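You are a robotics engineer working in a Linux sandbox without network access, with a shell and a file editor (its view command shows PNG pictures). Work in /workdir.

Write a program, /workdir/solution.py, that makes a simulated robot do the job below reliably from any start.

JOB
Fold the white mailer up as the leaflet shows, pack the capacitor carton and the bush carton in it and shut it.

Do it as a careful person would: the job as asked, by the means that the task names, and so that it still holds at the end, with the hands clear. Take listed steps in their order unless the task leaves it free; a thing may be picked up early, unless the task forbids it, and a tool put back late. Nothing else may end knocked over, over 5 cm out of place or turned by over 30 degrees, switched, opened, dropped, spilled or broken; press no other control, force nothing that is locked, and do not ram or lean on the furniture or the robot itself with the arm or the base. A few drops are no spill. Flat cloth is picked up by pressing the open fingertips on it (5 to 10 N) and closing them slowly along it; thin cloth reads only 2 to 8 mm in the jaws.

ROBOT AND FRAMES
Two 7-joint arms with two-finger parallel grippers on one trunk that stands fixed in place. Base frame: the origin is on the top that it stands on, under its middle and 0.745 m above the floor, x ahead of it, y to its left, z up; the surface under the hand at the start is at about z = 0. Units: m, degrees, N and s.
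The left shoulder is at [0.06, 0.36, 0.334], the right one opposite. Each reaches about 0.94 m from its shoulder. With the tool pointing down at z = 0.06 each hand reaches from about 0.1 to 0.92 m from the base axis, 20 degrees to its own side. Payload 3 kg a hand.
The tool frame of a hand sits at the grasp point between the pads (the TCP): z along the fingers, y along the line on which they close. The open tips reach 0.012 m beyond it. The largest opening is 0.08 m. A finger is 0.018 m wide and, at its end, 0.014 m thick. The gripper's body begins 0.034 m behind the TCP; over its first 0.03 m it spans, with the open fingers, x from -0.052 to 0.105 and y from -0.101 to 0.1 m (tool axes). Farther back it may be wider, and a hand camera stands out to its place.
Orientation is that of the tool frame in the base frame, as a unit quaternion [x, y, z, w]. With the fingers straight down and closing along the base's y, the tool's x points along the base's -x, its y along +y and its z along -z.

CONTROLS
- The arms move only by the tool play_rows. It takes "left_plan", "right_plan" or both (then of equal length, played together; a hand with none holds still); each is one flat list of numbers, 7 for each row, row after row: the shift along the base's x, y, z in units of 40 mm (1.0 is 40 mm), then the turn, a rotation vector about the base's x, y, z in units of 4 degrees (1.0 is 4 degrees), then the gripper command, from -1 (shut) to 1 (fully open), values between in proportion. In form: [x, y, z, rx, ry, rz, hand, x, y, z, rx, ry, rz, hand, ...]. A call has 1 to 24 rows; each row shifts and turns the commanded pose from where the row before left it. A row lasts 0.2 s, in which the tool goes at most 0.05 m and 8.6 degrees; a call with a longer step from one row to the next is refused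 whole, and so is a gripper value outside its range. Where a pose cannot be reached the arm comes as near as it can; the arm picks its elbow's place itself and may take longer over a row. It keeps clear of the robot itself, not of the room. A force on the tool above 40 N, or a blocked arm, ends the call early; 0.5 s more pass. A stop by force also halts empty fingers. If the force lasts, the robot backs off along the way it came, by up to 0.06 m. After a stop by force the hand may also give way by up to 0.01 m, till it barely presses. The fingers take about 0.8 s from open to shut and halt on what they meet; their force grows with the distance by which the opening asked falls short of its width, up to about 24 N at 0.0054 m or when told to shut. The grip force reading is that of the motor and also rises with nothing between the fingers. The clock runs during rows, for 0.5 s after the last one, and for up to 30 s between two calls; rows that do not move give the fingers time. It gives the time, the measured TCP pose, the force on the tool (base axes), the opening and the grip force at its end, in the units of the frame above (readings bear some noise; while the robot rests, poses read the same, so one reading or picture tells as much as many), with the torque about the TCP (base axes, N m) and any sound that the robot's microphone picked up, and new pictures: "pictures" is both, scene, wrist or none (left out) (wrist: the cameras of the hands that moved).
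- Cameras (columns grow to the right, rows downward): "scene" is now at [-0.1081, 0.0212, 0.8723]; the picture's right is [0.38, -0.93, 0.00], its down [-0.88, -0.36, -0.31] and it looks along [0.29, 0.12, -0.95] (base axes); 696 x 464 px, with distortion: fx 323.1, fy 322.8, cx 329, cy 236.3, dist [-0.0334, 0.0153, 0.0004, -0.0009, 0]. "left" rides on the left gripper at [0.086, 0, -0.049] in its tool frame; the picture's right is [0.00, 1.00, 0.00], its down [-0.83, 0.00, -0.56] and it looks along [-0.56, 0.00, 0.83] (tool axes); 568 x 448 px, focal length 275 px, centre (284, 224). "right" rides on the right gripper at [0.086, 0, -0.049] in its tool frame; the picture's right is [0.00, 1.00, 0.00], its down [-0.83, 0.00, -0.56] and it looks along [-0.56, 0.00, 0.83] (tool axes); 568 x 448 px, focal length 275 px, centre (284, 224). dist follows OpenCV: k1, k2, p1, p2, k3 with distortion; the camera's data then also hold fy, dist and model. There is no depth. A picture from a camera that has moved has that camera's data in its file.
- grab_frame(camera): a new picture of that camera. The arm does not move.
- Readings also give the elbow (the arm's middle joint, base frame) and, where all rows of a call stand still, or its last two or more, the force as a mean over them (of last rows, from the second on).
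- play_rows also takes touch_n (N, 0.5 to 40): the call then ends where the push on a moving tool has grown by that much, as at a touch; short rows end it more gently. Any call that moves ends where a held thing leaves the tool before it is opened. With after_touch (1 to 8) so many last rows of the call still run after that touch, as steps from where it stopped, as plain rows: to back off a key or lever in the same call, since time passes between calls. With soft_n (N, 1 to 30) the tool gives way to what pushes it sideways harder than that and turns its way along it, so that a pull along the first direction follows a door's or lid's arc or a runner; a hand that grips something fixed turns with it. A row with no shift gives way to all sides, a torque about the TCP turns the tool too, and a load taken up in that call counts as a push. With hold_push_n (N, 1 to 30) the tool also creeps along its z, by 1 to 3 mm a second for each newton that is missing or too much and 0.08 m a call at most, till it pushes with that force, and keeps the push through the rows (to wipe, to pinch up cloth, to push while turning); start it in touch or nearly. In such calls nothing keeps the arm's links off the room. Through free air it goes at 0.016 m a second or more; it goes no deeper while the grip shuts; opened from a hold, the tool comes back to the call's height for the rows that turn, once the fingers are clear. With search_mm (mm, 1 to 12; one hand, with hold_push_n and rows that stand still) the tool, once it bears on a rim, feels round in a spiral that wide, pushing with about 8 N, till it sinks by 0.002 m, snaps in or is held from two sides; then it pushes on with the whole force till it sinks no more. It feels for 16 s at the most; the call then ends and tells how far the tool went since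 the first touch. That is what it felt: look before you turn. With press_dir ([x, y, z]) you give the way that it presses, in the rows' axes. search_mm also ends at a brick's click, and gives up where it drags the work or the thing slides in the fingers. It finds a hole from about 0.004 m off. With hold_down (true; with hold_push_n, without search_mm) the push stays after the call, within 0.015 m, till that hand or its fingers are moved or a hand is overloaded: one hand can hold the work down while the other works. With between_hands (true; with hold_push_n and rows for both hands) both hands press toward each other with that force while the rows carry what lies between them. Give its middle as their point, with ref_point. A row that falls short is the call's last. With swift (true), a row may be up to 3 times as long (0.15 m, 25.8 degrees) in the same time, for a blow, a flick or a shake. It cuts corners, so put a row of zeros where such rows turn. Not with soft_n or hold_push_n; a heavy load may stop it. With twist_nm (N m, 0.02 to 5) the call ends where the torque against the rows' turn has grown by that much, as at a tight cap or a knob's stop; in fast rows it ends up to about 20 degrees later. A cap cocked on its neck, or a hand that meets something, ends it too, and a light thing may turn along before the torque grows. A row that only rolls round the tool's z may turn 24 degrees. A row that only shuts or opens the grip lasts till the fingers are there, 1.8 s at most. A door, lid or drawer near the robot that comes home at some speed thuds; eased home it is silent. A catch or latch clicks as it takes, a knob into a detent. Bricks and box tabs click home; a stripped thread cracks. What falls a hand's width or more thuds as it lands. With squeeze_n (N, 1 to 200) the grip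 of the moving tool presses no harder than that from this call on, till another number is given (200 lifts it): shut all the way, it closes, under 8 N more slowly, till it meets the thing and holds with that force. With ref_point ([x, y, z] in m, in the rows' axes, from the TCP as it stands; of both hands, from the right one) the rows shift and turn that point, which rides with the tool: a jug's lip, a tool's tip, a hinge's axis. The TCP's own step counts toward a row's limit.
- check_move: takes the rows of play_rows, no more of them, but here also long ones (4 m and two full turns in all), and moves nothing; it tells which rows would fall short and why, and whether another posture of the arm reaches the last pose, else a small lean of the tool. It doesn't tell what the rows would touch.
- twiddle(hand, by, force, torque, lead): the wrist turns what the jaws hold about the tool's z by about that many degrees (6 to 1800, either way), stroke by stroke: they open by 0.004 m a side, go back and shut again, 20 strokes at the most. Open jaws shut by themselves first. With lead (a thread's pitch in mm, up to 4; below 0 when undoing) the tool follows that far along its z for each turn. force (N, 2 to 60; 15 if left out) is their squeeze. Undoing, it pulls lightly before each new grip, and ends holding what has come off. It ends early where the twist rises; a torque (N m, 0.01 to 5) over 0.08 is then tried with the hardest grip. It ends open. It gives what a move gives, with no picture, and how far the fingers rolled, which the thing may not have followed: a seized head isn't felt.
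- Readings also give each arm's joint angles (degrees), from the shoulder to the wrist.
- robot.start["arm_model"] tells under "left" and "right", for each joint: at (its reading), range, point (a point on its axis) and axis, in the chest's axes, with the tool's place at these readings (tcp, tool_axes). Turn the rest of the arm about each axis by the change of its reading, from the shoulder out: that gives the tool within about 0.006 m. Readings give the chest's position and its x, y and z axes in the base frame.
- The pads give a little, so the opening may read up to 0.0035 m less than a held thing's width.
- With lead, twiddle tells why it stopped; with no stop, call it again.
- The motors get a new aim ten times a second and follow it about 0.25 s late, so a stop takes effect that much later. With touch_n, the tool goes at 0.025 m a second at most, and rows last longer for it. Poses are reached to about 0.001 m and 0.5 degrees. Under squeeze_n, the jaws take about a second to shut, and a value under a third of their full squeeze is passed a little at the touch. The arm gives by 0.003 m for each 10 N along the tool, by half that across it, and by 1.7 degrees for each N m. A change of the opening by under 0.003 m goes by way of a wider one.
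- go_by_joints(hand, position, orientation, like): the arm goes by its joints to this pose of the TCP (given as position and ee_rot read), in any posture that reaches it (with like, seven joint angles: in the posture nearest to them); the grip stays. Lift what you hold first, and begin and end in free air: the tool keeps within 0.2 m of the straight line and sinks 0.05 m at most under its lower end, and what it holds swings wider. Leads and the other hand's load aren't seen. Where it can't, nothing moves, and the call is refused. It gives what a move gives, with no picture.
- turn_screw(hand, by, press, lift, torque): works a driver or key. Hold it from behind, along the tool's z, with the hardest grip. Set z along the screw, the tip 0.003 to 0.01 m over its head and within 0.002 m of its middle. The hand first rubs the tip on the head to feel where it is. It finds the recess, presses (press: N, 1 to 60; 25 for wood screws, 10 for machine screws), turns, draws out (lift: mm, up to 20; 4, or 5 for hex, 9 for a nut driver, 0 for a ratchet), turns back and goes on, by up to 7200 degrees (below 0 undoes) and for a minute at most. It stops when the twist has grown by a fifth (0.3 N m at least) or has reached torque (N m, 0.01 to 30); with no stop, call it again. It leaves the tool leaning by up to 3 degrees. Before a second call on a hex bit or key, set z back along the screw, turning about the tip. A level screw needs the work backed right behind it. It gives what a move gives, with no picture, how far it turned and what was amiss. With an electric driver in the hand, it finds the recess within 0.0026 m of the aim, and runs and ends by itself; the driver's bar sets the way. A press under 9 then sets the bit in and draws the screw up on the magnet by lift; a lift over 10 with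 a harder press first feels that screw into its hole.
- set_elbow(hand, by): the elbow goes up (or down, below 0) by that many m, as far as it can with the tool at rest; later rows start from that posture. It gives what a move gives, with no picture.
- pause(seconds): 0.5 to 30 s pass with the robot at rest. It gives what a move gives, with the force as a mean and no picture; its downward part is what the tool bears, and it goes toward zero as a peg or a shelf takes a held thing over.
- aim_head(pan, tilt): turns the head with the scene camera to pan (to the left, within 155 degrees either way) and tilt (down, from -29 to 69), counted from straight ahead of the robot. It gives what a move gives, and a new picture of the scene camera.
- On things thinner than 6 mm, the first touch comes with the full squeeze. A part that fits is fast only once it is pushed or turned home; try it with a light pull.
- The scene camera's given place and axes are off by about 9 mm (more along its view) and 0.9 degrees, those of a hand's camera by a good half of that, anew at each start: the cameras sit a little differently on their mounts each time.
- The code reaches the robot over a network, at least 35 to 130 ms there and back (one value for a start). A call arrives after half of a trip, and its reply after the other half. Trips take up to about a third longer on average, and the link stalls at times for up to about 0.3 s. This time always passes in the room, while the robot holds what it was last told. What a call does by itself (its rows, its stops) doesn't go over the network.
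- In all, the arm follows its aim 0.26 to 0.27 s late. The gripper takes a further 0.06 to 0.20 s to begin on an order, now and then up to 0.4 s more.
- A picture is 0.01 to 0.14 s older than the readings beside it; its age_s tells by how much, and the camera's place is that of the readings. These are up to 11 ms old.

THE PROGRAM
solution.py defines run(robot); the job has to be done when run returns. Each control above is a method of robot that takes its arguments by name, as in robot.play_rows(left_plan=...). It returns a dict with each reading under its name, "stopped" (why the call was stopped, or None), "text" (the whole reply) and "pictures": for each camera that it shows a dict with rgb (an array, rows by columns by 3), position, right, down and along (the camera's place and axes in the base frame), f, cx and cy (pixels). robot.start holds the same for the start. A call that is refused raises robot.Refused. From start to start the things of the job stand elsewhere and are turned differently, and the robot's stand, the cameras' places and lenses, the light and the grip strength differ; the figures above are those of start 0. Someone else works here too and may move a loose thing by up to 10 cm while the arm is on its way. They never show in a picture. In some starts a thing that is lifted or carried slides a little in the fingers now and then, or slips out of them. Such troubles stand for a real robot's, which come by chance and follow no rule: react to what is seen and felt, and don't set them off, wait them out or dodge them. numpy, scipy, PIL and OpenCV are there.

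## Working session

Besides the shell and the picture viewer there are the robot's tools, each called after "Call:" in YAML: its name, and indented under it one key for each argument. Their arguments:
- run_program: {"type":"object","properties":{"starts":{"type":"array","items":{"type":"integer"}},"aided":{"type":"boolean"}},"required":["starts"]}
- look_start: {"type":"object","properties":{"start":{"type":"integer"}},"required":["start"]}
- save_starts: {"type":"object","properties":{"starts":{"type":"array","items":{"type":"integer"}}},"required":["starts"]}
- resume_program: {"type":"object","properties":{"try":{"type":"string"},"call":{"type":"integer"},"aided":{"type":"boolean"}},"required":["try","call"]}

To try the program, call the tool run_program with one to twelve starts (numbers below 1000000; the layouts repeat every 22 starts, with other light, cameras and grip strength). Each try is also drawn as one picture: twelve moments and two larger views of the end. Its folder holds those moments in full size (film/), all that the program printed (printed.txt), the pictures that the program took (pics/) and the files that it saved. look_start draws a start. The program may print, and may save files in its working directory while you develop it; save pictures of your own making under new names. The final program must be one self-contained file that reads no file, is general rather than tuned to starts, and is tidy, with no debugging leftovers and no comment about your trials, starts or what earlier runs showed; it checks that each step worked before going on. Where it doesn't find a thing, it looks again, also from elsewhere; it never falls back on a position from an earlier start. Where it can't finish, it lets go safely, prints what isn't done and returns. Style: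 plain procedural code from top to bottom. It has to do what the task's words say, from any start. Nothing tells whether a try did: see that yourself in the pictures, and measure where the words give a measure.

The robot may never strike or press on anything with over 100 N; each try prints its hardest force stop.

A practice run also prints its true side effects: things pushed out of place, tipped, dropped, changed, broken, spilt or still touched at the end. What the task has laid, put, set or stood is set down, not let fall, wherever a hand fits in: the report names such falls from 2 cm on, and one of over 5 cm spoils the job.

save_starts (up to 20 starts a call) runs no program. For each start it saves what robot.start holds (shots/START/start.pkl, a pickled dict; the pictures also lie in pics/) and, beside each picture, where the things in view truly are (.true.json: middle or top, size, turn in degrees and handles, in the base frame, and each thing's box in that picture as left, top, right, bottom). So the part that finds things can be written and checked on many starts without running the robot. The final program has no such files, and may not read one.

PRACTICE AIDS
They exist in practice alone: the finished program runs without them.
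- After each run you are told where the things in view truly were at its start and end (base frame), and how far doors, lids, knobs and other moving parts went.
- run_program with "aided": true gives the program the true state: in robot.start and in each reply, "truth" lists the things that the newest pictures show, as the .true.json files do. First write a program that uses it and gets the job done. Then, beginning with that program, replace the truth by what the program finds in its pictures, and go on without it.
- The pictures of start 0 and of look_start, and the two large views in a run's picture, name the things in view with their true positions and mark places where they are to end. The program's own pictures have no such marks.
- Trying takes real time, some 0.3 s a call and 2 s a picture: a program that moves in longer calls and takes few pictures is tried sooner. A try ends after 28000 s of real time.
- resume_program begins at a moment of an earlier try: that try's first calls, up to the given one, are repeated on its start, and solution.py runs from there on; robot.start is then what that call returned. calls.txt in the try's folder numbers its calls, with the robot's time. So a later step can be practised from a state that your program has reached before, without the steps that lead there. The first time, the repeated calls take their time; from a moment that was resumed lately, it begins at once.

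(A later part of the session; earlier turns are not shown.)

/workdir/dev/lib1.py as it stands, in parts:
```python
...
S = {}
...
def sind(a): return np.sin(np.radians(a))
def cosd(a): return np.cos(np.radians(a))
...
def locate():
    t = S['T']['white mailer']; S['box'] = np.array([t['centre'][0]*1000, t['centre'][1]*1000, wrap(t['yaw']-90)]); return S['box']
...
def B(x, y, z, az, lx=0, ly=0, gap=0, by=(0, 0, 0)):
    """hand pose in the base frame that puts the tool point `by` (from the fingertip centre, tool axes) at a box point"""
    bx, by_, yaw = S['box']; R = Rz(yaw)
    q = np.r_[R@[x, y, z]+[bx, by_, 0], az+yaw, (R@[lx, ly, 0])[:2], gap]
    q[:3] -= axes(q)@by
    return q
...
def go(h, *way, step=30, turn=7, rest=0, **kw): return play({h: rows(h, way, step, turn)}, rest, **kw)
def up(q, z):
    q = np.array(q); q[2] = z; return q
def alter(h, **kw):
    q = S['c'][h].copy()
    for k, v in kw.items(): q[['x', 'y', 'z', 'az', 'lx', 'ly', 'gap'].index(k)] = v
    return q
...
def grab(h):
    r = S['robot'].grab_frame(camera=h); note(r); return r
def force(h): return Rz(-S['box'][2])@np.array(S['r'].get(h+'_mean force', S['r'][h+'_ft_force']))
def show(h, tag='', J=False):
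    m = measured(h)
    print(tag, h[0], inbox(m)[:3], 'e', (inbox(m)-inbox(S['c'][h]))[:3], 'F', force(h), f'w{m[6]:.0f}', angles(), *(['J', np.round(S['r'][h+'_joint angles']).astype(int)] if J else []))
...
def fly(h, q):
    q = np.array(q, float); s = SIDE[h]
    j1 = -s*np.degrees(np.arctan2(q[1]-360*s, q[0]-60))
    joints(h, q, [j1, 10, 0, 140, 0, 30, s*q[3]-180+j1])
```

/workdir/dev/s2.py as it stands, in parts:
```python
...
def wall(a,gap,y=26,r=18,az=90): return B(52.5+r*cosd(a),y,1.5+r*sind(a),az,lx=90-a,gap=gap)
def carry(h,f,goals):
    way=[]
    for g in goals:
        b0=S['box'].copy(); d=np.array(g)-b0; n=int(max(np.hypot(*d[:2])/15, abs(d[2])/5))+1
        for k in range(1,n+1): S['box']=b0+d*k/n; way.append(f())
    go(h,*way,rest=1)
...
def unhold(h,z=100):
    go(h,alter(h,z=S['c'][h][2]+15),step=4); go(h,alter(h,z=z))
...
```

```bash
cd /workdir; ls; ls dev; cat dev/lib1.py
```

```text
dev
pics
runs
shots
solution.py
start0
kin.py
layouts.py
lib0.py
lib1.py
mont.py
post.py
s1.py
s2.py
vis.py
import numpy as np, json, pickle, time
from scipy.spatial.transform import Rotation as Rot
np.set_printoptions(precision=1, suppress=True, linewidth=220)
S = {}
AM = {'left': {'at': [2.14, -30.61, -0.38, 147.1, -0.21, 63.51, 1.91], 'range': [[-164.0, 164.0], [-99.0, 99.0], [-164.0, 164.0], [6.0, 174.0], [-164.0, 164.0], [-33.0, 179.0], [-209.0, 119.0]], 'point': [[0.06, 0.36, 0.0], [0.06, 0.36, 0.0], [-0.1008, 0.366, 0.272], [-0.0298, 0.3639, 0.314], [0.3505, 0.3515, 0.2165], [0.3505, 0.3515, 0.2165], [0.4384, 0.3486, 0.1095]], 'axis': [[0.0, 0.0, -1.0], [0.0373, 0.9993, 0.0], [0.5088, -0.019, -0.8607], [0.0316, 0.9995, -0.0033], [-0.8945, 0.0298, 0.4462], [0.0333, 0.9994, 0.0], [0.0001, 0.0, 1.0]], 'slides': [False, False, False, False, False, False, False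], 'tcp': [0.4384, 0.3486, 0.0095], 'tool_axes': [[-1.0, 0.0001, 0.0001], [0.0001, 1.0, 0.0], [-0.0001, 0.0, -1.0]]}, 'right': {'at': [34.18, 1.69, 4.97, 120.91, -0.18, 57.41, 39.24], 'range': [[-164.0, 164.0], [-99.0, 99.0], [-164.0, 164.0], [6.0, 174.0], [-164.0, 164.0], [-33.0, 179.0], [-209.0, 119.0]], 'point': [[0.06, -0.36, 0.0], [0.06, -0.36, 0.0], [0.0677, -0.3548, 0.3159], [0.1316, -0.3027, 0.3135], [0.4168, -0.0701, 0.1762], [0.4168, -0.0701, 0.1762], [0.4849, -0.0144, 0.0692]], 'axis': [[0.0, 0.0, 1.0], [-0.5618, 0.8273, 0.0], [0.0243, 0.0165, 0.9996], [-0.6314, 0.7755, 0.0025], [0.6525, 0.533, -0.5386], [-0.6326, 0.7745, 0.0], [0.0001, 0.0, -1.0]], 'slides': [False, False, False, False, False, False, False], 'tcp': [0.4849, -0.0144, -0.0308], 'tool_axes': [[-1.0, -0.0001, -0.0001], [-0.0001, 1.0, 0.0], [0.0001, 0.0, -1.0]]}}
HANDS = ('left', 'right')
SIDE = {'left': 1, 'right': -1}
TIP = 12.3
class Stop(Exception): pass
def run(robot):
    begin(robot)
    try: main()
    except Stop: pass
def sind(a): return np.sin(np.radians(a))
def cosd(a): return np.cos(np.radians(a))
def wrap(a): return (a+180) % 360-180
def Rz(a): return Rot.from_euler('z', a, degrees=True).as_matrix()
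def axes(q): return Rot.from_rotvec([-q[5], q[4], 0], degrees=True).as_matrix()@Rz(q[3])@np.diag([1., -1, -1])
def tcp(q): return (np.asarray(q[:3])-axes(q)[:, 2]*TIP)/1000
def measured(h, near=None):
    r = S['r']; R = Rot.from_quat(r[h+'_ee_rot']).as_matrix(); up = -R[:, 2]
    lean = up[:2]/max(np.hypot(*up[:2]), 1e-9)*np.degrees(np.arctan2(np.hypot(*up[:2]), up[2]))
    x = Rot.from_rotvec([lean[1], -lean[0], 0], degrees=True).apply(R[:, 0])
    near = S['c'][h][3] if near is None else near
    return np.r_[np.array(r[h+'_position'])*1000+R[:, 2]*TIP, near+wrap(np.degrees(np.arctan2(x[1], x[0]))-near), lean, r[h+'_width']*1000]
def begin(robot):
    S['robot'] = robot; S['T'] = {}; S['model'] = robot.start.get('arm_model', AM)
    note(robot.start); S['r'] = robot.pause(seconds=0.5); note(S['r']); S['c'] = {}
    for h in HANDS:
        j = S['r'][h+'_joint angles']
        S['c'][h] = measured(h, SIDE[h]*(180-j[0]-j[2]+j[4]+j[6]))
        if S['r'][h+'_finger_force'] > 4: S['c'][h][6] = 0
    locate()
def note(r):
    S['seen'] = set()
    for t in r.get('truth', []):
        n = t['name'].replace('white mailer ', ''); S['T'][n] = t; S['seen'].add(n)
def locate():
    t = S['T']['white mailer']; S['box'] = np.array([t['centre'][0]*1000, t['centre'][1]*1000, wrap(t['yaw']-90)]); return S['box']
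NAMES = [('F', 'front wall'), ('B', 'back wall'), ('lid', 'lid'), ('tuck', 'tuck flap'), ('|+ fe', 'right front ear'), ('be', 'right back ear'), ('o', 'right outer wall'), ('t', 'right wall top'), ('i', 'right inner wall'), ('w', 'right lid wing'),
         ('|- fe', 'left front ear'), ('be', 'left back ear'), ('o', 'left outer wall'), ('t', 'left wall top'), ('i', 'left inner wall'), ('w', 'left lid wing')]
def angles():
    T = S['T']; m = T['white mailer']; out = []
    for a, n in NAMES:
        if n in S['seen'] and abs(T[n]['now']) > 0.6: out.append(f"{a}={T[n]['now']:.0f}")
        elif a[0] == '|': out.append(a[:2])
    return ' '.join(out)+f" @{np.array(m['centre'])*1000} {wrap(m['yaw']-90):.0f} tilt {m.get('tilt')}"+('' if 'white mailer' in S['seen'] else '?')
def B(x, y, z, az, lx=0, ly=0, gap=0, by=(0, 0, 0)):
    """hand pose in the base frame that puts the tool point `by` (from the fingertip centre, tool axes) at a box point"""
    bx, by_, yaw = S['box']; R = Rz(yaw)
    q = np.r_[R@[x, y, z]+[bx, by_, 0], az+yaw, (R@[lx, ly, 0])[:2], gap]
    q[:3] -= axes(q)@by
    return q
def inbox(q):
    bx, by, yaw = S['box']; R = Rz(-yaw)
    return np.r_[R@(q[:3]-[bx, by, 0]), q[3]-yaw, (R@[q[4], q[5], 0])[:2], q[6]]
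def rows(h, way, step=30, turn=7):
    q = S['c'][h]; out = []
    for w in way:
        w = np.asarray(w, float)
        ang = np.hypot(w[3]-q[3], np.hypot(*(w-q)[4:6]))
        n = int(max(1, np.ceil(np.linalg.norm(tcp(w)-tcp(q))*1000/step-1e-6), np.ceil(ang/turn)))
        out += [q+(w-q)*k/n for k in range(1, n+1)]; q = w
    return out
def play(paths, rest=0, **kw):
    n = max(len(v) for v in paths.values())+rest
    paths = {h: list(v)+[v[-1]]*(n-len(v)) for h, v in paths.items()}
    size = int(np.ceil(n/np.ceil(n/24)))
    for i in range(0, n, size):
        plans = {}
        for h, v in paths.items():
            flat = []
            for q in v[i:i+size]:
                q0 = S['c'][h]
                flat += [*((tcp(q)-tcp(q0))/0.04), *(Rot.from_matrix(axes(q)@axes(q0).T).as_rotvec(degrees=True)/4), np.clip(q[6]/40-1, -1, 1)]
                S['c'][h] = np.array(q)
            plans[h+'_plan'] = [float(x) for x in flat]
        S['r'] = S['robot'].play_rows(**plans, **kw); note(S['r'])
        open('texts.txt','a').write(S['r']['text']+'\n====\n')
        odd = [l for l in S['r']['text'].split('\n') if any(w in l for w in ('short', 'sound', 'leant', 'click', 'heard', 'stopped'))]
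        odd = [l[:200] for l in odd if 'as much as was asked' not in l]
        if odd: print('   !!', odd)
        if S['r']['stopped'] or 'out of reach' in S['r']['text']:
            if 'out of reach' in S['r']['text'] or 'blocked' in S['r']['text']:
                for h in paths: show(h, f"ABORT at {measured(h)}", True)
                raise Stop
            for h in paths: S['c'][h][:6] = measured(h)[:6]
            return False
    return True
def go(h, *way, step=30, turn=7, rest=0, **kw): return play({h: rows(h, way, step, turn)}, rest, **kw)
def up(q, z):
    q = np.array(q); q[2] = z; return q
def alter(h, **kw):
    q = S['c'][h].copy()
    for k, v in kw.items(): q[['x', 'y', 'z', 'az', 'lx', 'ly', 'gap'].index(k)] = v
    return q
def joints(h, q, like=None):
    kw = {} if like is None else {'like': [float(v) for v in like]}
    S['r'] = S['robot'].go_by_joints(hand=h, position=[float(v) for v in tcp(q)], orientation=[float(v) for v in Rot.from_matrix(axes(q)).as_quat()], **kw); note(S['r'])
    S['c'][h][:6] = q[:6]
    if S['r']['stopped']: print('   !!', S['r']['stopped']); S['c'][h][:6] = measured(h)[:6]
def grab(h):
    r = S['robot'].grab_frame(camera=h); note(r); return r
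def force(h): return Rz(-S['box'][2])@np.array(S['r'].get(h+'_mean force', S['r'][h+'_ft_force']))
def show(h, tag='', J=False):
    m = measured(h)
    print(tag, h[0], inbox(m)[:3], 'e', (inbox(m)-inbox(S['c'][h]))[:3], 'F', force(h), f'w{m[6]:.0f}', angles(), *(['J', np.round(S['r'][h+'_joint angles']).astype(int)] if J else []))
def forward(h, j):
    m = S['model'][h]; R = np.eye(3); t = np.zeros(3)
    for a, p, at, v in zip(m['axis'], m['point'], m['at'], j):
        Q = Rot.from_rotvec(R@a*(v-at), degrees=True).as_matrix(); p = R@p+t
        R, t = Q@R, Q@(t-p)+p
    return R@m['tcp']+t+S['r']['chest position'], R@np.array(m['tool_axes']).T
def posture(h, j, az):
    p, R = forward(h, j)
    S['r'] = S['robot'].go_by_joints(hand=h, position=[float(v) for v in p], orientation=[float(v) for v in Rot.from_matrix(R).as_quat()], like=[float(v) for v in j]); note(S['r'])
    if S['r']['stopped']: print('   !!', S['r']['stopped'])
    S['c'][h][:6] = measured(h, az)[:6]
def fly(h, q):
    q = np.array(q, float); s = SIDE[h]
    j1 = -s*np.degrees(np.arctan2(q[1]-360*s, q[0]-60))
    joints(h, q, [j1, 10, 0, 140, 0, 30, s*q[3]-180+j1])
```

```bash
cd /workdir; cat dev/s1.py dev/s2.py; echo ------; sed -n '/^def main/,$p' solution.py; ls runs | tail -8
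```

```text
def slot(s, f, z, gap): return B(0, 81*s, z, 90*f, ly=-35*f, gap=gap, by=(-9,0,0))
def place(goals, s=1, f=1):
    h='left'; locate()
    go(h, slot(s,f,120,41)); go(h, slot(s,f,7,41), step=20); go(h, slot(s,f,-0.5,41), step=1.5, rest=1); go(h, slot(s,f,-0.5,0), rest=3, squeeze_n=200); show(h,'slot',True)
    way=[]
    for g in goals:
        b0=S['box'].copy(); d=np.array(g)-b0; n=int(max(np.hypot(*d[:2])/12, abs(d[2])/4))+1
        for k in range(1,n+1): S['box']=b0+d*k/n; way.append(slot(s,f,0.3,0))
    go(h,*way,rest=2); show(h,'placed',True)
    go(h, slot(s,f,0.3,41), rest=1); go(h, slot(s,f,8,41), step=3); go(h, slot(s,f,60,41)); locate()
def lift(h, hinge, out, L, top, over=4, step=5, z0=-0.3, az=None, stops=(), lean=0, leave=True, side=-4):
    e=np.array([cosd(out),sind(out)]); az=out if az is None else az; s=np.sign(cosd(az-out))
    def P(a,r,z=z0): return B(*(np.array(hinge)+r*cosd(a)*e),z+0.98+r*sind(a),az,*(lean*a/top*e+side*np.array([-e[1],e[0]])),gap=0,by=(-9*s,0,0))
    go(h,P(0,L+4,70)); go(h,P(0,L+4,6)); go(h,P(0,L+4,0.2),step=1.2,rest=1); go(h,P(0,L,0.2),P(0,L-over),step=1.2,rest=1); show(h,'push',True)
    a=0
    for b in (*stops,top):
        go(h,*[P(l,L-over) for l in np.linspace(a,b,int(np.ceil((b-a)/step))+1)[1:]]); show(h,b); a=b
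    if leave: go(h,P(top,L+15),step=5,rest=1); show(h,'rest')
def wall(a,gap,y=26,r=18,az=90): return B(52.5+r*cosd(a),y,1.5+r*sind(a),az,lx=90-a,gap=gap)
def carry(h,f,goals):
    way=[]
    for g in goals:
        b0=S['box'].copy(); d=np.array(g)-b0; n=int(max(np.hypot(*d[:2])/15, abs(d[2])/5))+1
        for k in range(1,n+1): S['box']=b0+d*k/n; way.append(f())
    go(h,*way,rest=1)
LOW=[340,-220,100,-180,0,0,80]
PARK={'right':[480,-380,330,-180,0,0,80],'left':[480,300,330,90,0,0,80]}
def front():
    A,H='left','right'
    fly(H,[330,-60,200,-160,0,0,80]); go(H, B(-32,0,60,-180,gap=80), B(-32,0,7,-180,-4,gap=80)); go(H,B(-32,0,2,-180,-4,gap=80), B(-31,-1.5,-6,-180,-4,gap=80), step=1.2, rest=2); show(H,'hold',True)
    fly(A,[390,50,200,21,0,0,0])
    lift(A,(52.5,26),0,58.5,75,over=6,lean=8)
    go(A,[400,120,200,21,0,0,80])
    go(H,B(-32,0,20,-180,gap=80),step=5); go(H,B(0,0,80,-180,gap=80),[290,-140,100,-170,0,0,80],LOW)
def front2():
    A,H='left','right'
    locate()
    fly(A,B(90,26,130,90,gap=80)); go(A,B(70,26,60,90,gap=80),B(70,26,11,90,gap=80))
    go(A,B(64,26,13,90,gap=30),wall(90,0,r=18),step=2.5,rest=2); show(A,'grip')
    go(A,*[wall(b,0,r=20) for b in (100,110,122)],rest=1); show(A,120,True)
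    go(A,*[wall(b,0,r=20) for b in (115,105)]); show(A,'back')
    carry(A,lambda:wall(105,0,r=21),[(240,-125,0),(285,-140,0)]); show(A,'carry',True)
    go(A,wall(102,80,r=21),rest=2); go(A,wall(102,80,r=110)); locate(); show(A,'free')
def hold(h,x,y,az,gap=80,z=-5,lx=0,ly=0,by=(0,0,0)):
    P=lambda z:B(x,y,z,az,lx,ly,gap,by)
    go(h,P(110),P(8)); go(h,P(z),step=1.2,rest=2); show(h,'hold',True)
def unhold(h,z=100):
    go(h,alter(h,z=S['c'][h][2]+15),step=4); go(h,alter(h,z=z))
def tilt(a,lam,gap=0,y=60,r=20): return B(-52.5+105*cosd(a)-r*sind(lam),y,1.5+105*sind(a)+r*cosd(lam),90,lx=-lam,gap=gap)
def front2():
    A,H='left','right'
    locate()
    fly(A,B(90,60,130,90,gap=80)); go(A,B(70,60,60,90,gap=80),B(70,60,11,90,gap=80))
    go(A,B(64,60,13,90,gap=30),tilt(0,0,r=18),step=2.5,rest=2); show(A,'grip')
    go(A,tilt(0,10,r=19)); carry(A,lambda:tilt(0,10,r=19),[(245,-70,0)]); show(A,'carry',True); locate()
    P=lambda z:B(-88,-20,z,-180,-4,gap=80)
    go(H,[260,-155,70,-180,0,0,80],[220,-150,40,-180,0,0,80],[165,-120,20,-180,0,0,80],P(8)); go(H,P(-3),step=1.2,rest=2); show(H,'hold',True)
    for a0,a1 in ((0,20),(20,45),(45,65),(65,30)):
        go(A,*[tilt(a,10-a/6.5) for a in np.linspace(a0,a1,6)[1:]],rest=1); show(A,a1); print(force(H))
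    go(H,P(15),step=4); grab('scene'); raise Stop
    carry(A,lambda:tilt(30,5),[(255,-135,0)]); go(A,*[tilt(a,5) for a in (20,10,0)]); show(A,'down',True)
------
def main():
    h,H='left','right'
    S['c'][h][6]=0
    L=150
    P=lambda a,r,z=0: B(-52.5-r*cosd(a),100,z+0.6+r*sind(a),0,0,-4,by=(9,0,0))
    d=[float(v) for v in Rz(S['box'][2])@[1,0,0]]
    go(h,P(0,L-1),step=1.2,rest=6,hold_push_n=5.5,press_dir=d); show(h,'touch')
    for a0,a1,n in ((0,8,5.5),(8,16,5.5),(16,24,5),(24,34,4.5),(34,46,4)):
        go(h,*[P(a,L-1) for a in np.linspace(a0,a1,9)[1:]],hold_push_n=n,press_dir=d); show(h,a1)
    go(h,P(48,L+20),rest=2); show(h,'rest')
039_start0
040_start0
041_start0
042_start0
043_start0
044_start0
045_start0
046_start0
```

```bash
cd /workdir; ls runs/046_start0 runs/046_start0/film runs/042_start0; cat runs/041_start0/calls.txt | cut -c1-150; cat dev/vis.py dev/kin.py
```

```text
runs/042_start0:
calls.txt
film
film.png
pics
printed.txt
solution.py
texts.txt

runs/046_start0:
calls.txt
film
film.png
printed.txt
solution.py
texts.txt

runs/046_start0/film:
00_71s.png
01_71s.png
02_78s.png
03_78s.png
04_78s.png
05_78s.png
06_84s.png
07_84s.png
08_84s.png
09_84s.png
10_88s.png
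11_88s.png
1 1.0 s pause
2 2.7 s go_by_joints
3 5.5 s play_rows
4 8.9 s play_rows
5 12.4 s go_by_joints
6 14.2 s play_rows
7 15.3 s play_rows
8 17.1 s play_rows
9 19.8 s play_rows
10 23.4 s play_rows
11 25.1 s play_rows
12 27.5 s play_rows
13 29.2 s play_rows
14 32.4 s play_rows
15 34.1 s go_by_joints
16 37.6 s go_by_joints
17 39.3 s play_rows
18 42.0 s play_rows
19 44.5 s play_rows
20 45.7 s play_rows
21 48.5 s play_rows
22 49.6 s play_rows
23 50.8 s play_rows
import numpy as np, json, cv2
from PIL import Image
from scipy.spatial.transform import Rotation as Rot
def load(f):
    c=json.load(open(f.replace('.png','.json'))); c={k:(np.array(v) if isinstance(v,list) else v) for k,v in c.items()}
    c['rgb']=np.array(Image.open(f).convert('RGB')); return c
def project(c,P):
    d=P-c['position']; z=d@c['along']; x=d@c['right']/z; y=d@c['down']/z
    if 'dist' in c:
        k1,k2,p1,p2,k3=c['dist']; r=x*x+y*y; s=1+k1*r+k2*r*r+k3*r**3
        x,y=x*s+2*p1*x*y+p2*(r+2*x*x), y*s+p1*(r+2*y*y)+2*p2*x*y
    return np.stack([np.where(z>0,c['cx']+c['f']*x,-99), c['cy']+c.get('fy',c['f'])*y],-1)
def rect(c,o,ex,ey,xr,yr,res,grid=0.01,off=0.5):
    xs=np.arange(xr[0],xr[1],res); ys=np.arange(yr[1],yr[0],-res)
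    P=np.asarray(o)+xs[None,:,None]*np.asarray(ex)+ys[:,None,None]*np.asarray(ey)
    uv=(project(c,P)-off).astype(np.float32)
    im=cv2.remap(c['rgb'],uv[...,0],uv[...,1],cv2.INTER_CUBIC)
    if grid:
        ov=im.copy()
        for k in range(int(np.ceil(xr[0]/grid)),int(xr[1]/grid)+1):
            X=int(round((k*grid-xr[0])/res)); cv2.line(ov,(X,0),(X,len(ys)),(0,90,255),1)
            if k%2==0: cv2.putText(im,f'{k*grid*1000:.0f}',(X+1,12),0,0.4,(255,0,0)); cv2.putText(ov,f'{k*grid*1000:.0f}',(X+1,12),0,0.4,(255,0,0))
        for k in range(int(np.ceil(yr[0]/grid)),int(yr[1]/grid)+1):
            Y=int(round((yr[1]-k*grid)/res)); cv2.line(ov,(0,Y),(len(xs),Y),(0,90,255),1)
            if k%2==0: cv2.putText(im,f'{k*grid*1000:.0f}',(1,Y-1),0,0.4,(255,0,0)); cv2.putText(ov,f'{k*grid*1000:.0f}',(1,Y-1),0,0.4,(255,0,0))
        im=cv2.addWeighted(im,0.72,ov,0.28,0)
    return im
import numpy as np, pickle
from scipy.spatial.transform import Rotation as Rot
AM = pickle.load(open('/workdir/shots/0/start.pkl','rb'))['arm_model']
CH = np.array([0,0,0.334])
def rodr(a,t):
    K=np.array([[0,-a[2],a[1]],[a[2],0,-a[0]],[-a[1],a[0],0]]); return np.eye(3)+np.sin(t)*K+(1-np.cos(t))*K@K
MOD={h:dict(at=np.radians(m['at']),rng=np.radians(m['range']),pt=np.array(m['point'])+CH,ax=np.array(m['axis'])/np.linalg.norm(m['axis'],axis=1)[:,None],tcp=np.array(m['tcp'])+CH,R=np.array(m['tool_axes']).T) for h,m in AM.items()}
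def fk(h,q):
    m=MOD[h]; R=np.eye(3); t=np.zeros(3); P=[];A=[]
    for i in range(7):
        p=R@m['pt'][i]+t; a=R@m['ax'][i]; P.append(p); A.append(a)
        Q=rodr(a,q[i]-m['at'][i]); R=Q@R; t=Q@(t-p)+p
    return R@m['tcp']+t,R@m['R'],np.array(P),np.array(A)
def ik(h,p,R,q0,w=None,it=60,pull=0.0,pref=None):
    m=MOD[h]; q=np.radians(np.array(q0,float)); w=np.ones(7) if w is None else np.array(w,float)
    for k in range(it):
        p1,R1,P,A=fk(h,q); e=np.r_[p-p1,0.3*Rot.from_matrix(R@R1.T).as_rotvec()]
        if np.linalg.norm(e)<2e-5 and (pull==0 or k>it*0.6): break
        J=np.vstack([np.cross(A,p1-P).T,0.3*A.T])*w
        Ji=J.T@np.linalg.inv(J@J.T+1e-5*np.eye(6)); d=Ji@e
        if pull and k<it*0.6: d+=(np.eye(7)-Ji@J)@(pull*(np.radians(pref)-q))
        d*=w; d*=min(1,0.3/np.abs(d).max())
        q=np.clip(q+d,m['rng'][:,0],m['rng'][:,1])
    return np.degrees(q),np.linalg.norm(e),P
def unit(v):
    v = np.asarray(v, float); return v/np.linalg.norm(v)
def frame(z, x):
    z = unit(z); x = np.asarray(x, float); x = unit(x - z*(x@z)); return np.column_stack([x, np.cross(z, x), z])
def rot(axis, deg): return rodr(unit(axis),np.radians(deg))
```

View /workdir/start0/pics/000_scene.png

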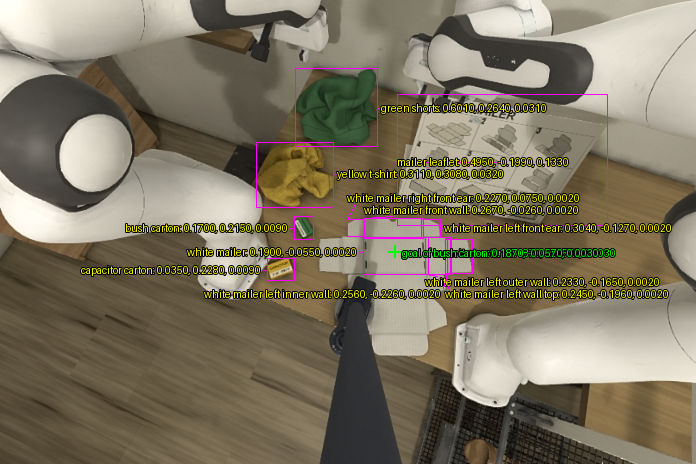

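```bash
cd /workdir
cat dev/lib1.py dev/s1.py dev/s2.py > solution.py; cat >> solution.py <<'E'
def main():
    h,H='left','right'
    S['c'][h][6]=0
    show(h,'start',True)
    go(h,alter(h,z=110)); go(h,B(-130,112,110,90,0,8,80))
    unhold(H,15); go(H,B(32,-50,15,-180,20,0,80,by=(-9,0,0)))
    P=lambda z:B(40,-50,z,-180,20,0,80,by=(-9,0,0))
    go(H,P(7)); go(H,P(-4),step=1.2,rest=2); show(H,'hold',True)
    def Q(a,L=140,d=12): return B(-52.5-L*cosd(a),112,1.5+L*sind(a)-d,90,0,8,80,by=(0,-40,0))
    go(h,up(Q(15,150),70),Q(15,150)); show(h,'behind',True)
    for a0,a1 in ((15,35),(35,55),(55,75),(75,90),(90,100)):
        go(h,*[Q(a,138,12+(a-15)/8) for a in np.linspace(a0,a1,6)],step=8); show(h,a1); print(force(H))
    grab('scene')
E
```

```text
(no output)
```

Call:
resume_program:
  try: "042_start0"
  call: 40
  aided: true

```text
start 0: the program ran to its end; ended at 93 s after 9 calls; force stops 1, the hardest at 40 N; side effects: spares mailer is still touched; spares mailer front is still touched; spares mailer left side is still touched; picture: runs/047_start0/film.png
truly, at the start (base frame, m): white mailer middle [0.19, -0.055, 0.002], turned 111.0 degrees; capacitor carton middle [0.035, 0.228, 0.009], turned -47.0 degrees; white mailer inside top [0.187, -0.057, 0.003], turned 111.0 degrees; bush carton middle [0.17, 0.215, 0.009], turned -129.0 degrees; mailer leaflet middle [0.495, -0.199, 0.133], turned -80.0 degrees; yellow t-shirt middle [0.311, 0.308, 0.032], its own corners (two of the hem, then the upper outer ends) [[0.29, 0.365, 0.001], [0.337, 0.315, 0.001], [0.301, 0.202, 0.004], [0.275, 0.28, 0.001]], the middle of its top edge [0.278, 0.293, 0.059], 18% lying open; switch base leaflet middle [0.579, 0.662, 0.468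], turned -90.0 degrees; green shorts middle [0.601, 0.264, 0.031], its own corners (two of the hem, then the upper outer ends) [[0.638, 0.233, 0.001], [0.675, 0.33, 0.002], [0.484, 0.33, 0.002], [0.559, 0.211, 0.002]], the middle of its top edge [0.5, 0.178, 0.001], 22% lying open; white mailer left front ear middle [0.304, -0.127, 0.002], turned to -0.0 degrees (shut 90.0, open 0.0); white mailer front wall middle [0.267, -0.026, 0.002], turned to 0.0 degrees (shut 90.0, open 0.0); white mailer right front ear middle [0.227, 0.075, 0.002], turned to -0.0 degrees (shut 90.0, open 0.0); white mailer left outer wall middle [0.233, -0.165, 0.002], turned to -0.0 degrees (shut 90.0, open 0.0); white mailer left wall top middle [0.245, -0.196, 0.002], turned to 0.0 degrees (shut 90.0, open 0.0); white mailer left inner wall middle [0.256, -0.226, 0.002], turned to 0.0 degrees (shut 90.0, open 0.0)
truly, at the end (base frame, m): white mailer middle [0.28, -0.141, 0.002], turned 89.0 degrees; capacitor carton middle [0.035, 0.228, 0.009], turned -47.0 degrees; white mailer inside top [0.276, -0.141, 0.003], turned 89.0 degrees; white mailer right lid wing middle [0.121, -0.041, 0.024], turned to 0.3 degrees (shut 90.0, open 0.0); white mailer front wall middle [0.352, -0.142, 0.023], turned to 48.1 degrees (shut 90.0, open 0.0); white mailer left front ear middle [0.35, -0.25, 0.022], turned to 0.0 degrees (shut 90.0, open 0.0); white mailer left outer wall middle [0.279, -0.259, 0.002], turned to 0.0 degrees (shut 90.0, open 0.0); white mailer left wall top middle [0.278, -0.292, 0.002], turned to -0.0 degrees (shut 90.0, open 0.0); white mailer lid middle [0.12, -0.14, 0.024], turned to 10.7 degrees (shut 90.0, open 0.0); white mailer back wall middle [0.198, -0.14, 0.005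], turned to 6.7 degrees (shut 90.0, open 0.0); white mailer tuck flap middle [0.047, -0.139, 0.047], turned to -0.4 degrees (shut 90.0, open 0.0); white mailer left back ear middle [0.198, -0.248, 0.005], turned to 0.2 degrees (shut 90.0, open 0.0); white mailer left inner wall middle [0.278, -0.324, 0.002], turned to -0.0 degrees (shut 90.0, open 0.0); white mailer right front ear middle [0.352, -0.034, 0.022], turned to -0.0 degrees (shut 90.0, open 0.0); white mailer right outer wall middle [0.281, -0.023, 0.002], turned to 0.0 degrees (shut 90.0, open 0.0); mailer leaflet middle [0.495, -0.199, 0.133], turned -80.0 degrees
truly, parts that move: white mailer left front ear turns from 90 (shut) to 0 (open) degrees: -0 at the start, -0 to -0 on the way, 0 at the end; white mailer front wall turns from 90 (shut) to 0 (open) degrees: 0 at the start, 0 to 55.3 on the way, 48.1 at the end; white mailer right front ear turns from 90 (shut) to 0 (open) degrees: -0 at the start, -0 to -0 on the way, -0 at the end; white mailer left outer wall turns from 90 (shut) to 0 (open) degrees: -0 at the start, -0 to 0.1 on the way, 0 at the end; white mailer left wall top turns from 90 (shut) to 0 (open) degrees: 0 at the start, 0 to 0 on the way, -0 at the end; white mailer left inner wall turns from 90 (shut) to 0 (open) degrees: 0 at the start, 0 to 0 on the way, -0 at the end; white mailer right lid wing turns from 90 (shut) to 0 (open) degrees: 0.1 at the start, 0 to 7.7 on the way, 0.3 at the end; white mailer right outer wall turns from 90 (shut) to 0 (open) degrees: 0 at the start, 0 to 0 on the way, 0 at the end
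start l [-164.9  100.3  125.1] e [0. 0. 0.] F [-0.1  0.   0.3] w0 F=55 B=8 lid=12 |+ |- @[ 282. -140.    2.] 1 tilt 0 J [ 28  -1  55 152   0  32 -97]
   !! ['stopped in row 1 (right hand): the force on the tool passed its limit at 40 N (the readings are from after the stop); the commanded pose is now the measured one']
hold r [ 31.1 -50.3   5.6] e [-0.5 -0.3  6.5] F [-5.3 -4.6 28.4] w80 F=48 B=7 lid=11 |+ |- @[ 280. -141.    2.] -1 tilt 0 J [-19  23  40 158 -20  24  39]
   !! ["left hand out of reach, approached as far as the arm can: row 4 (row 4: the arm would meet the robot's body; short by 0.021 m and 0.0 degrees)"]
ABORT at [121.5 -32.2  52.2  91.   -0.2   8.2  79.9] l [-158.6  110.6   52.2] e [-1.2 -1.4 23.9] F [-0.  -0.1  0.3] w80 F=48 B=7 lid=11 |+ |- @[ 280. -141.    2.] -1 tilt 0 J [ 54  14  17 158 -42   2  23]
```

```bash
cd /workdir; cat > dev/s3.py <<'E'
def front2():
    A,H='left','right'
    locate()
    fly(A,B(90,26,130,90,gap=80)); go(A,B(70,26,60,90,gap=80),B(70,26,11,90,gap=80))
    go(A,B(64,26,13,90,gap=30),wall(85,0,r=18),step=2.5,rest=2); show(A,'grip')
    go(A,wall(100,0,r=20))
    carry(A,lambda:wall(100,0,r=21),[(240,-125,0),(285,-140,0)]); show(A,'carry',True)
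    go(A,wall(85,0,r=19),B(62,26,16,90,gap=30),B(66,26,16,90,gap=80),step=3,rest=2); go(A,B(66,26,110,90,gap=80)); locate(); show(A,'free')
def back1():
    h,H='left','right'
    go(h,B(-60,110,130,90,gap=0),B(-190,100,130,0,gap=0))
    P=lambda z:B(40,15,z,-180,20,0,80,by=(-9,0,0))
    fly(H,P(130)); go(H,P(7)); go(H,P(-5),step=1.2,rest=2); show(H,'hold',True); locate()
    L=144.5
    P=lambda a,r,z=0: B(-52.5-r*cosd(a),100,z+0.7+r*sind(a),0,0,-4,by=(9,0,0))
    go(h,P(0,L+12,60),P(0,L+12,6)); go(h,P(0,L+12,0.5),step=1.2,rest=1)
    for r in (6,4,2,0,-2):
        go(h,P(0,L+r),step=1.2,rest=2); show(h,r)
        if force(h)[0]<-6: break
    for a0,a1 in ((0,12),(12,24),(24,36)):
        go(h,*[P(a,L+r) for a in np.linspace(a0,a1,7)[1:]],rest=1); show(h,a1)
    go(h,P(36,L+25),rest=1); show(h,'rest')
def back2():
    h,H='left','right'
    def Q(a,L=140,d=12): return B(-52.5-L*cosd(a),100,1.5+L*sind(a)-d,0,0,0,0,by=(9,0,0))
    go(h,up(Q(10,160),90),Q(10,160)); show(h,'behind',True)
    for a0,a1 in ((10,35),(35,55),(55,75),(75,90),(90,100),(100,106)):
        go(h,*[Q(a,142-a/5,12) for a in np.linspace(a0,a1,6)],step=8); show(h,a1); print(force(H))
    grab('scene')
E
cat dev/lib1.py dev/s1.py dev/s2.py dev/s3.py > solution.py; cat >> solution.py <<'E'
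def main():
    front2(); back1(); back2()
E
```

```text
(no output)
```

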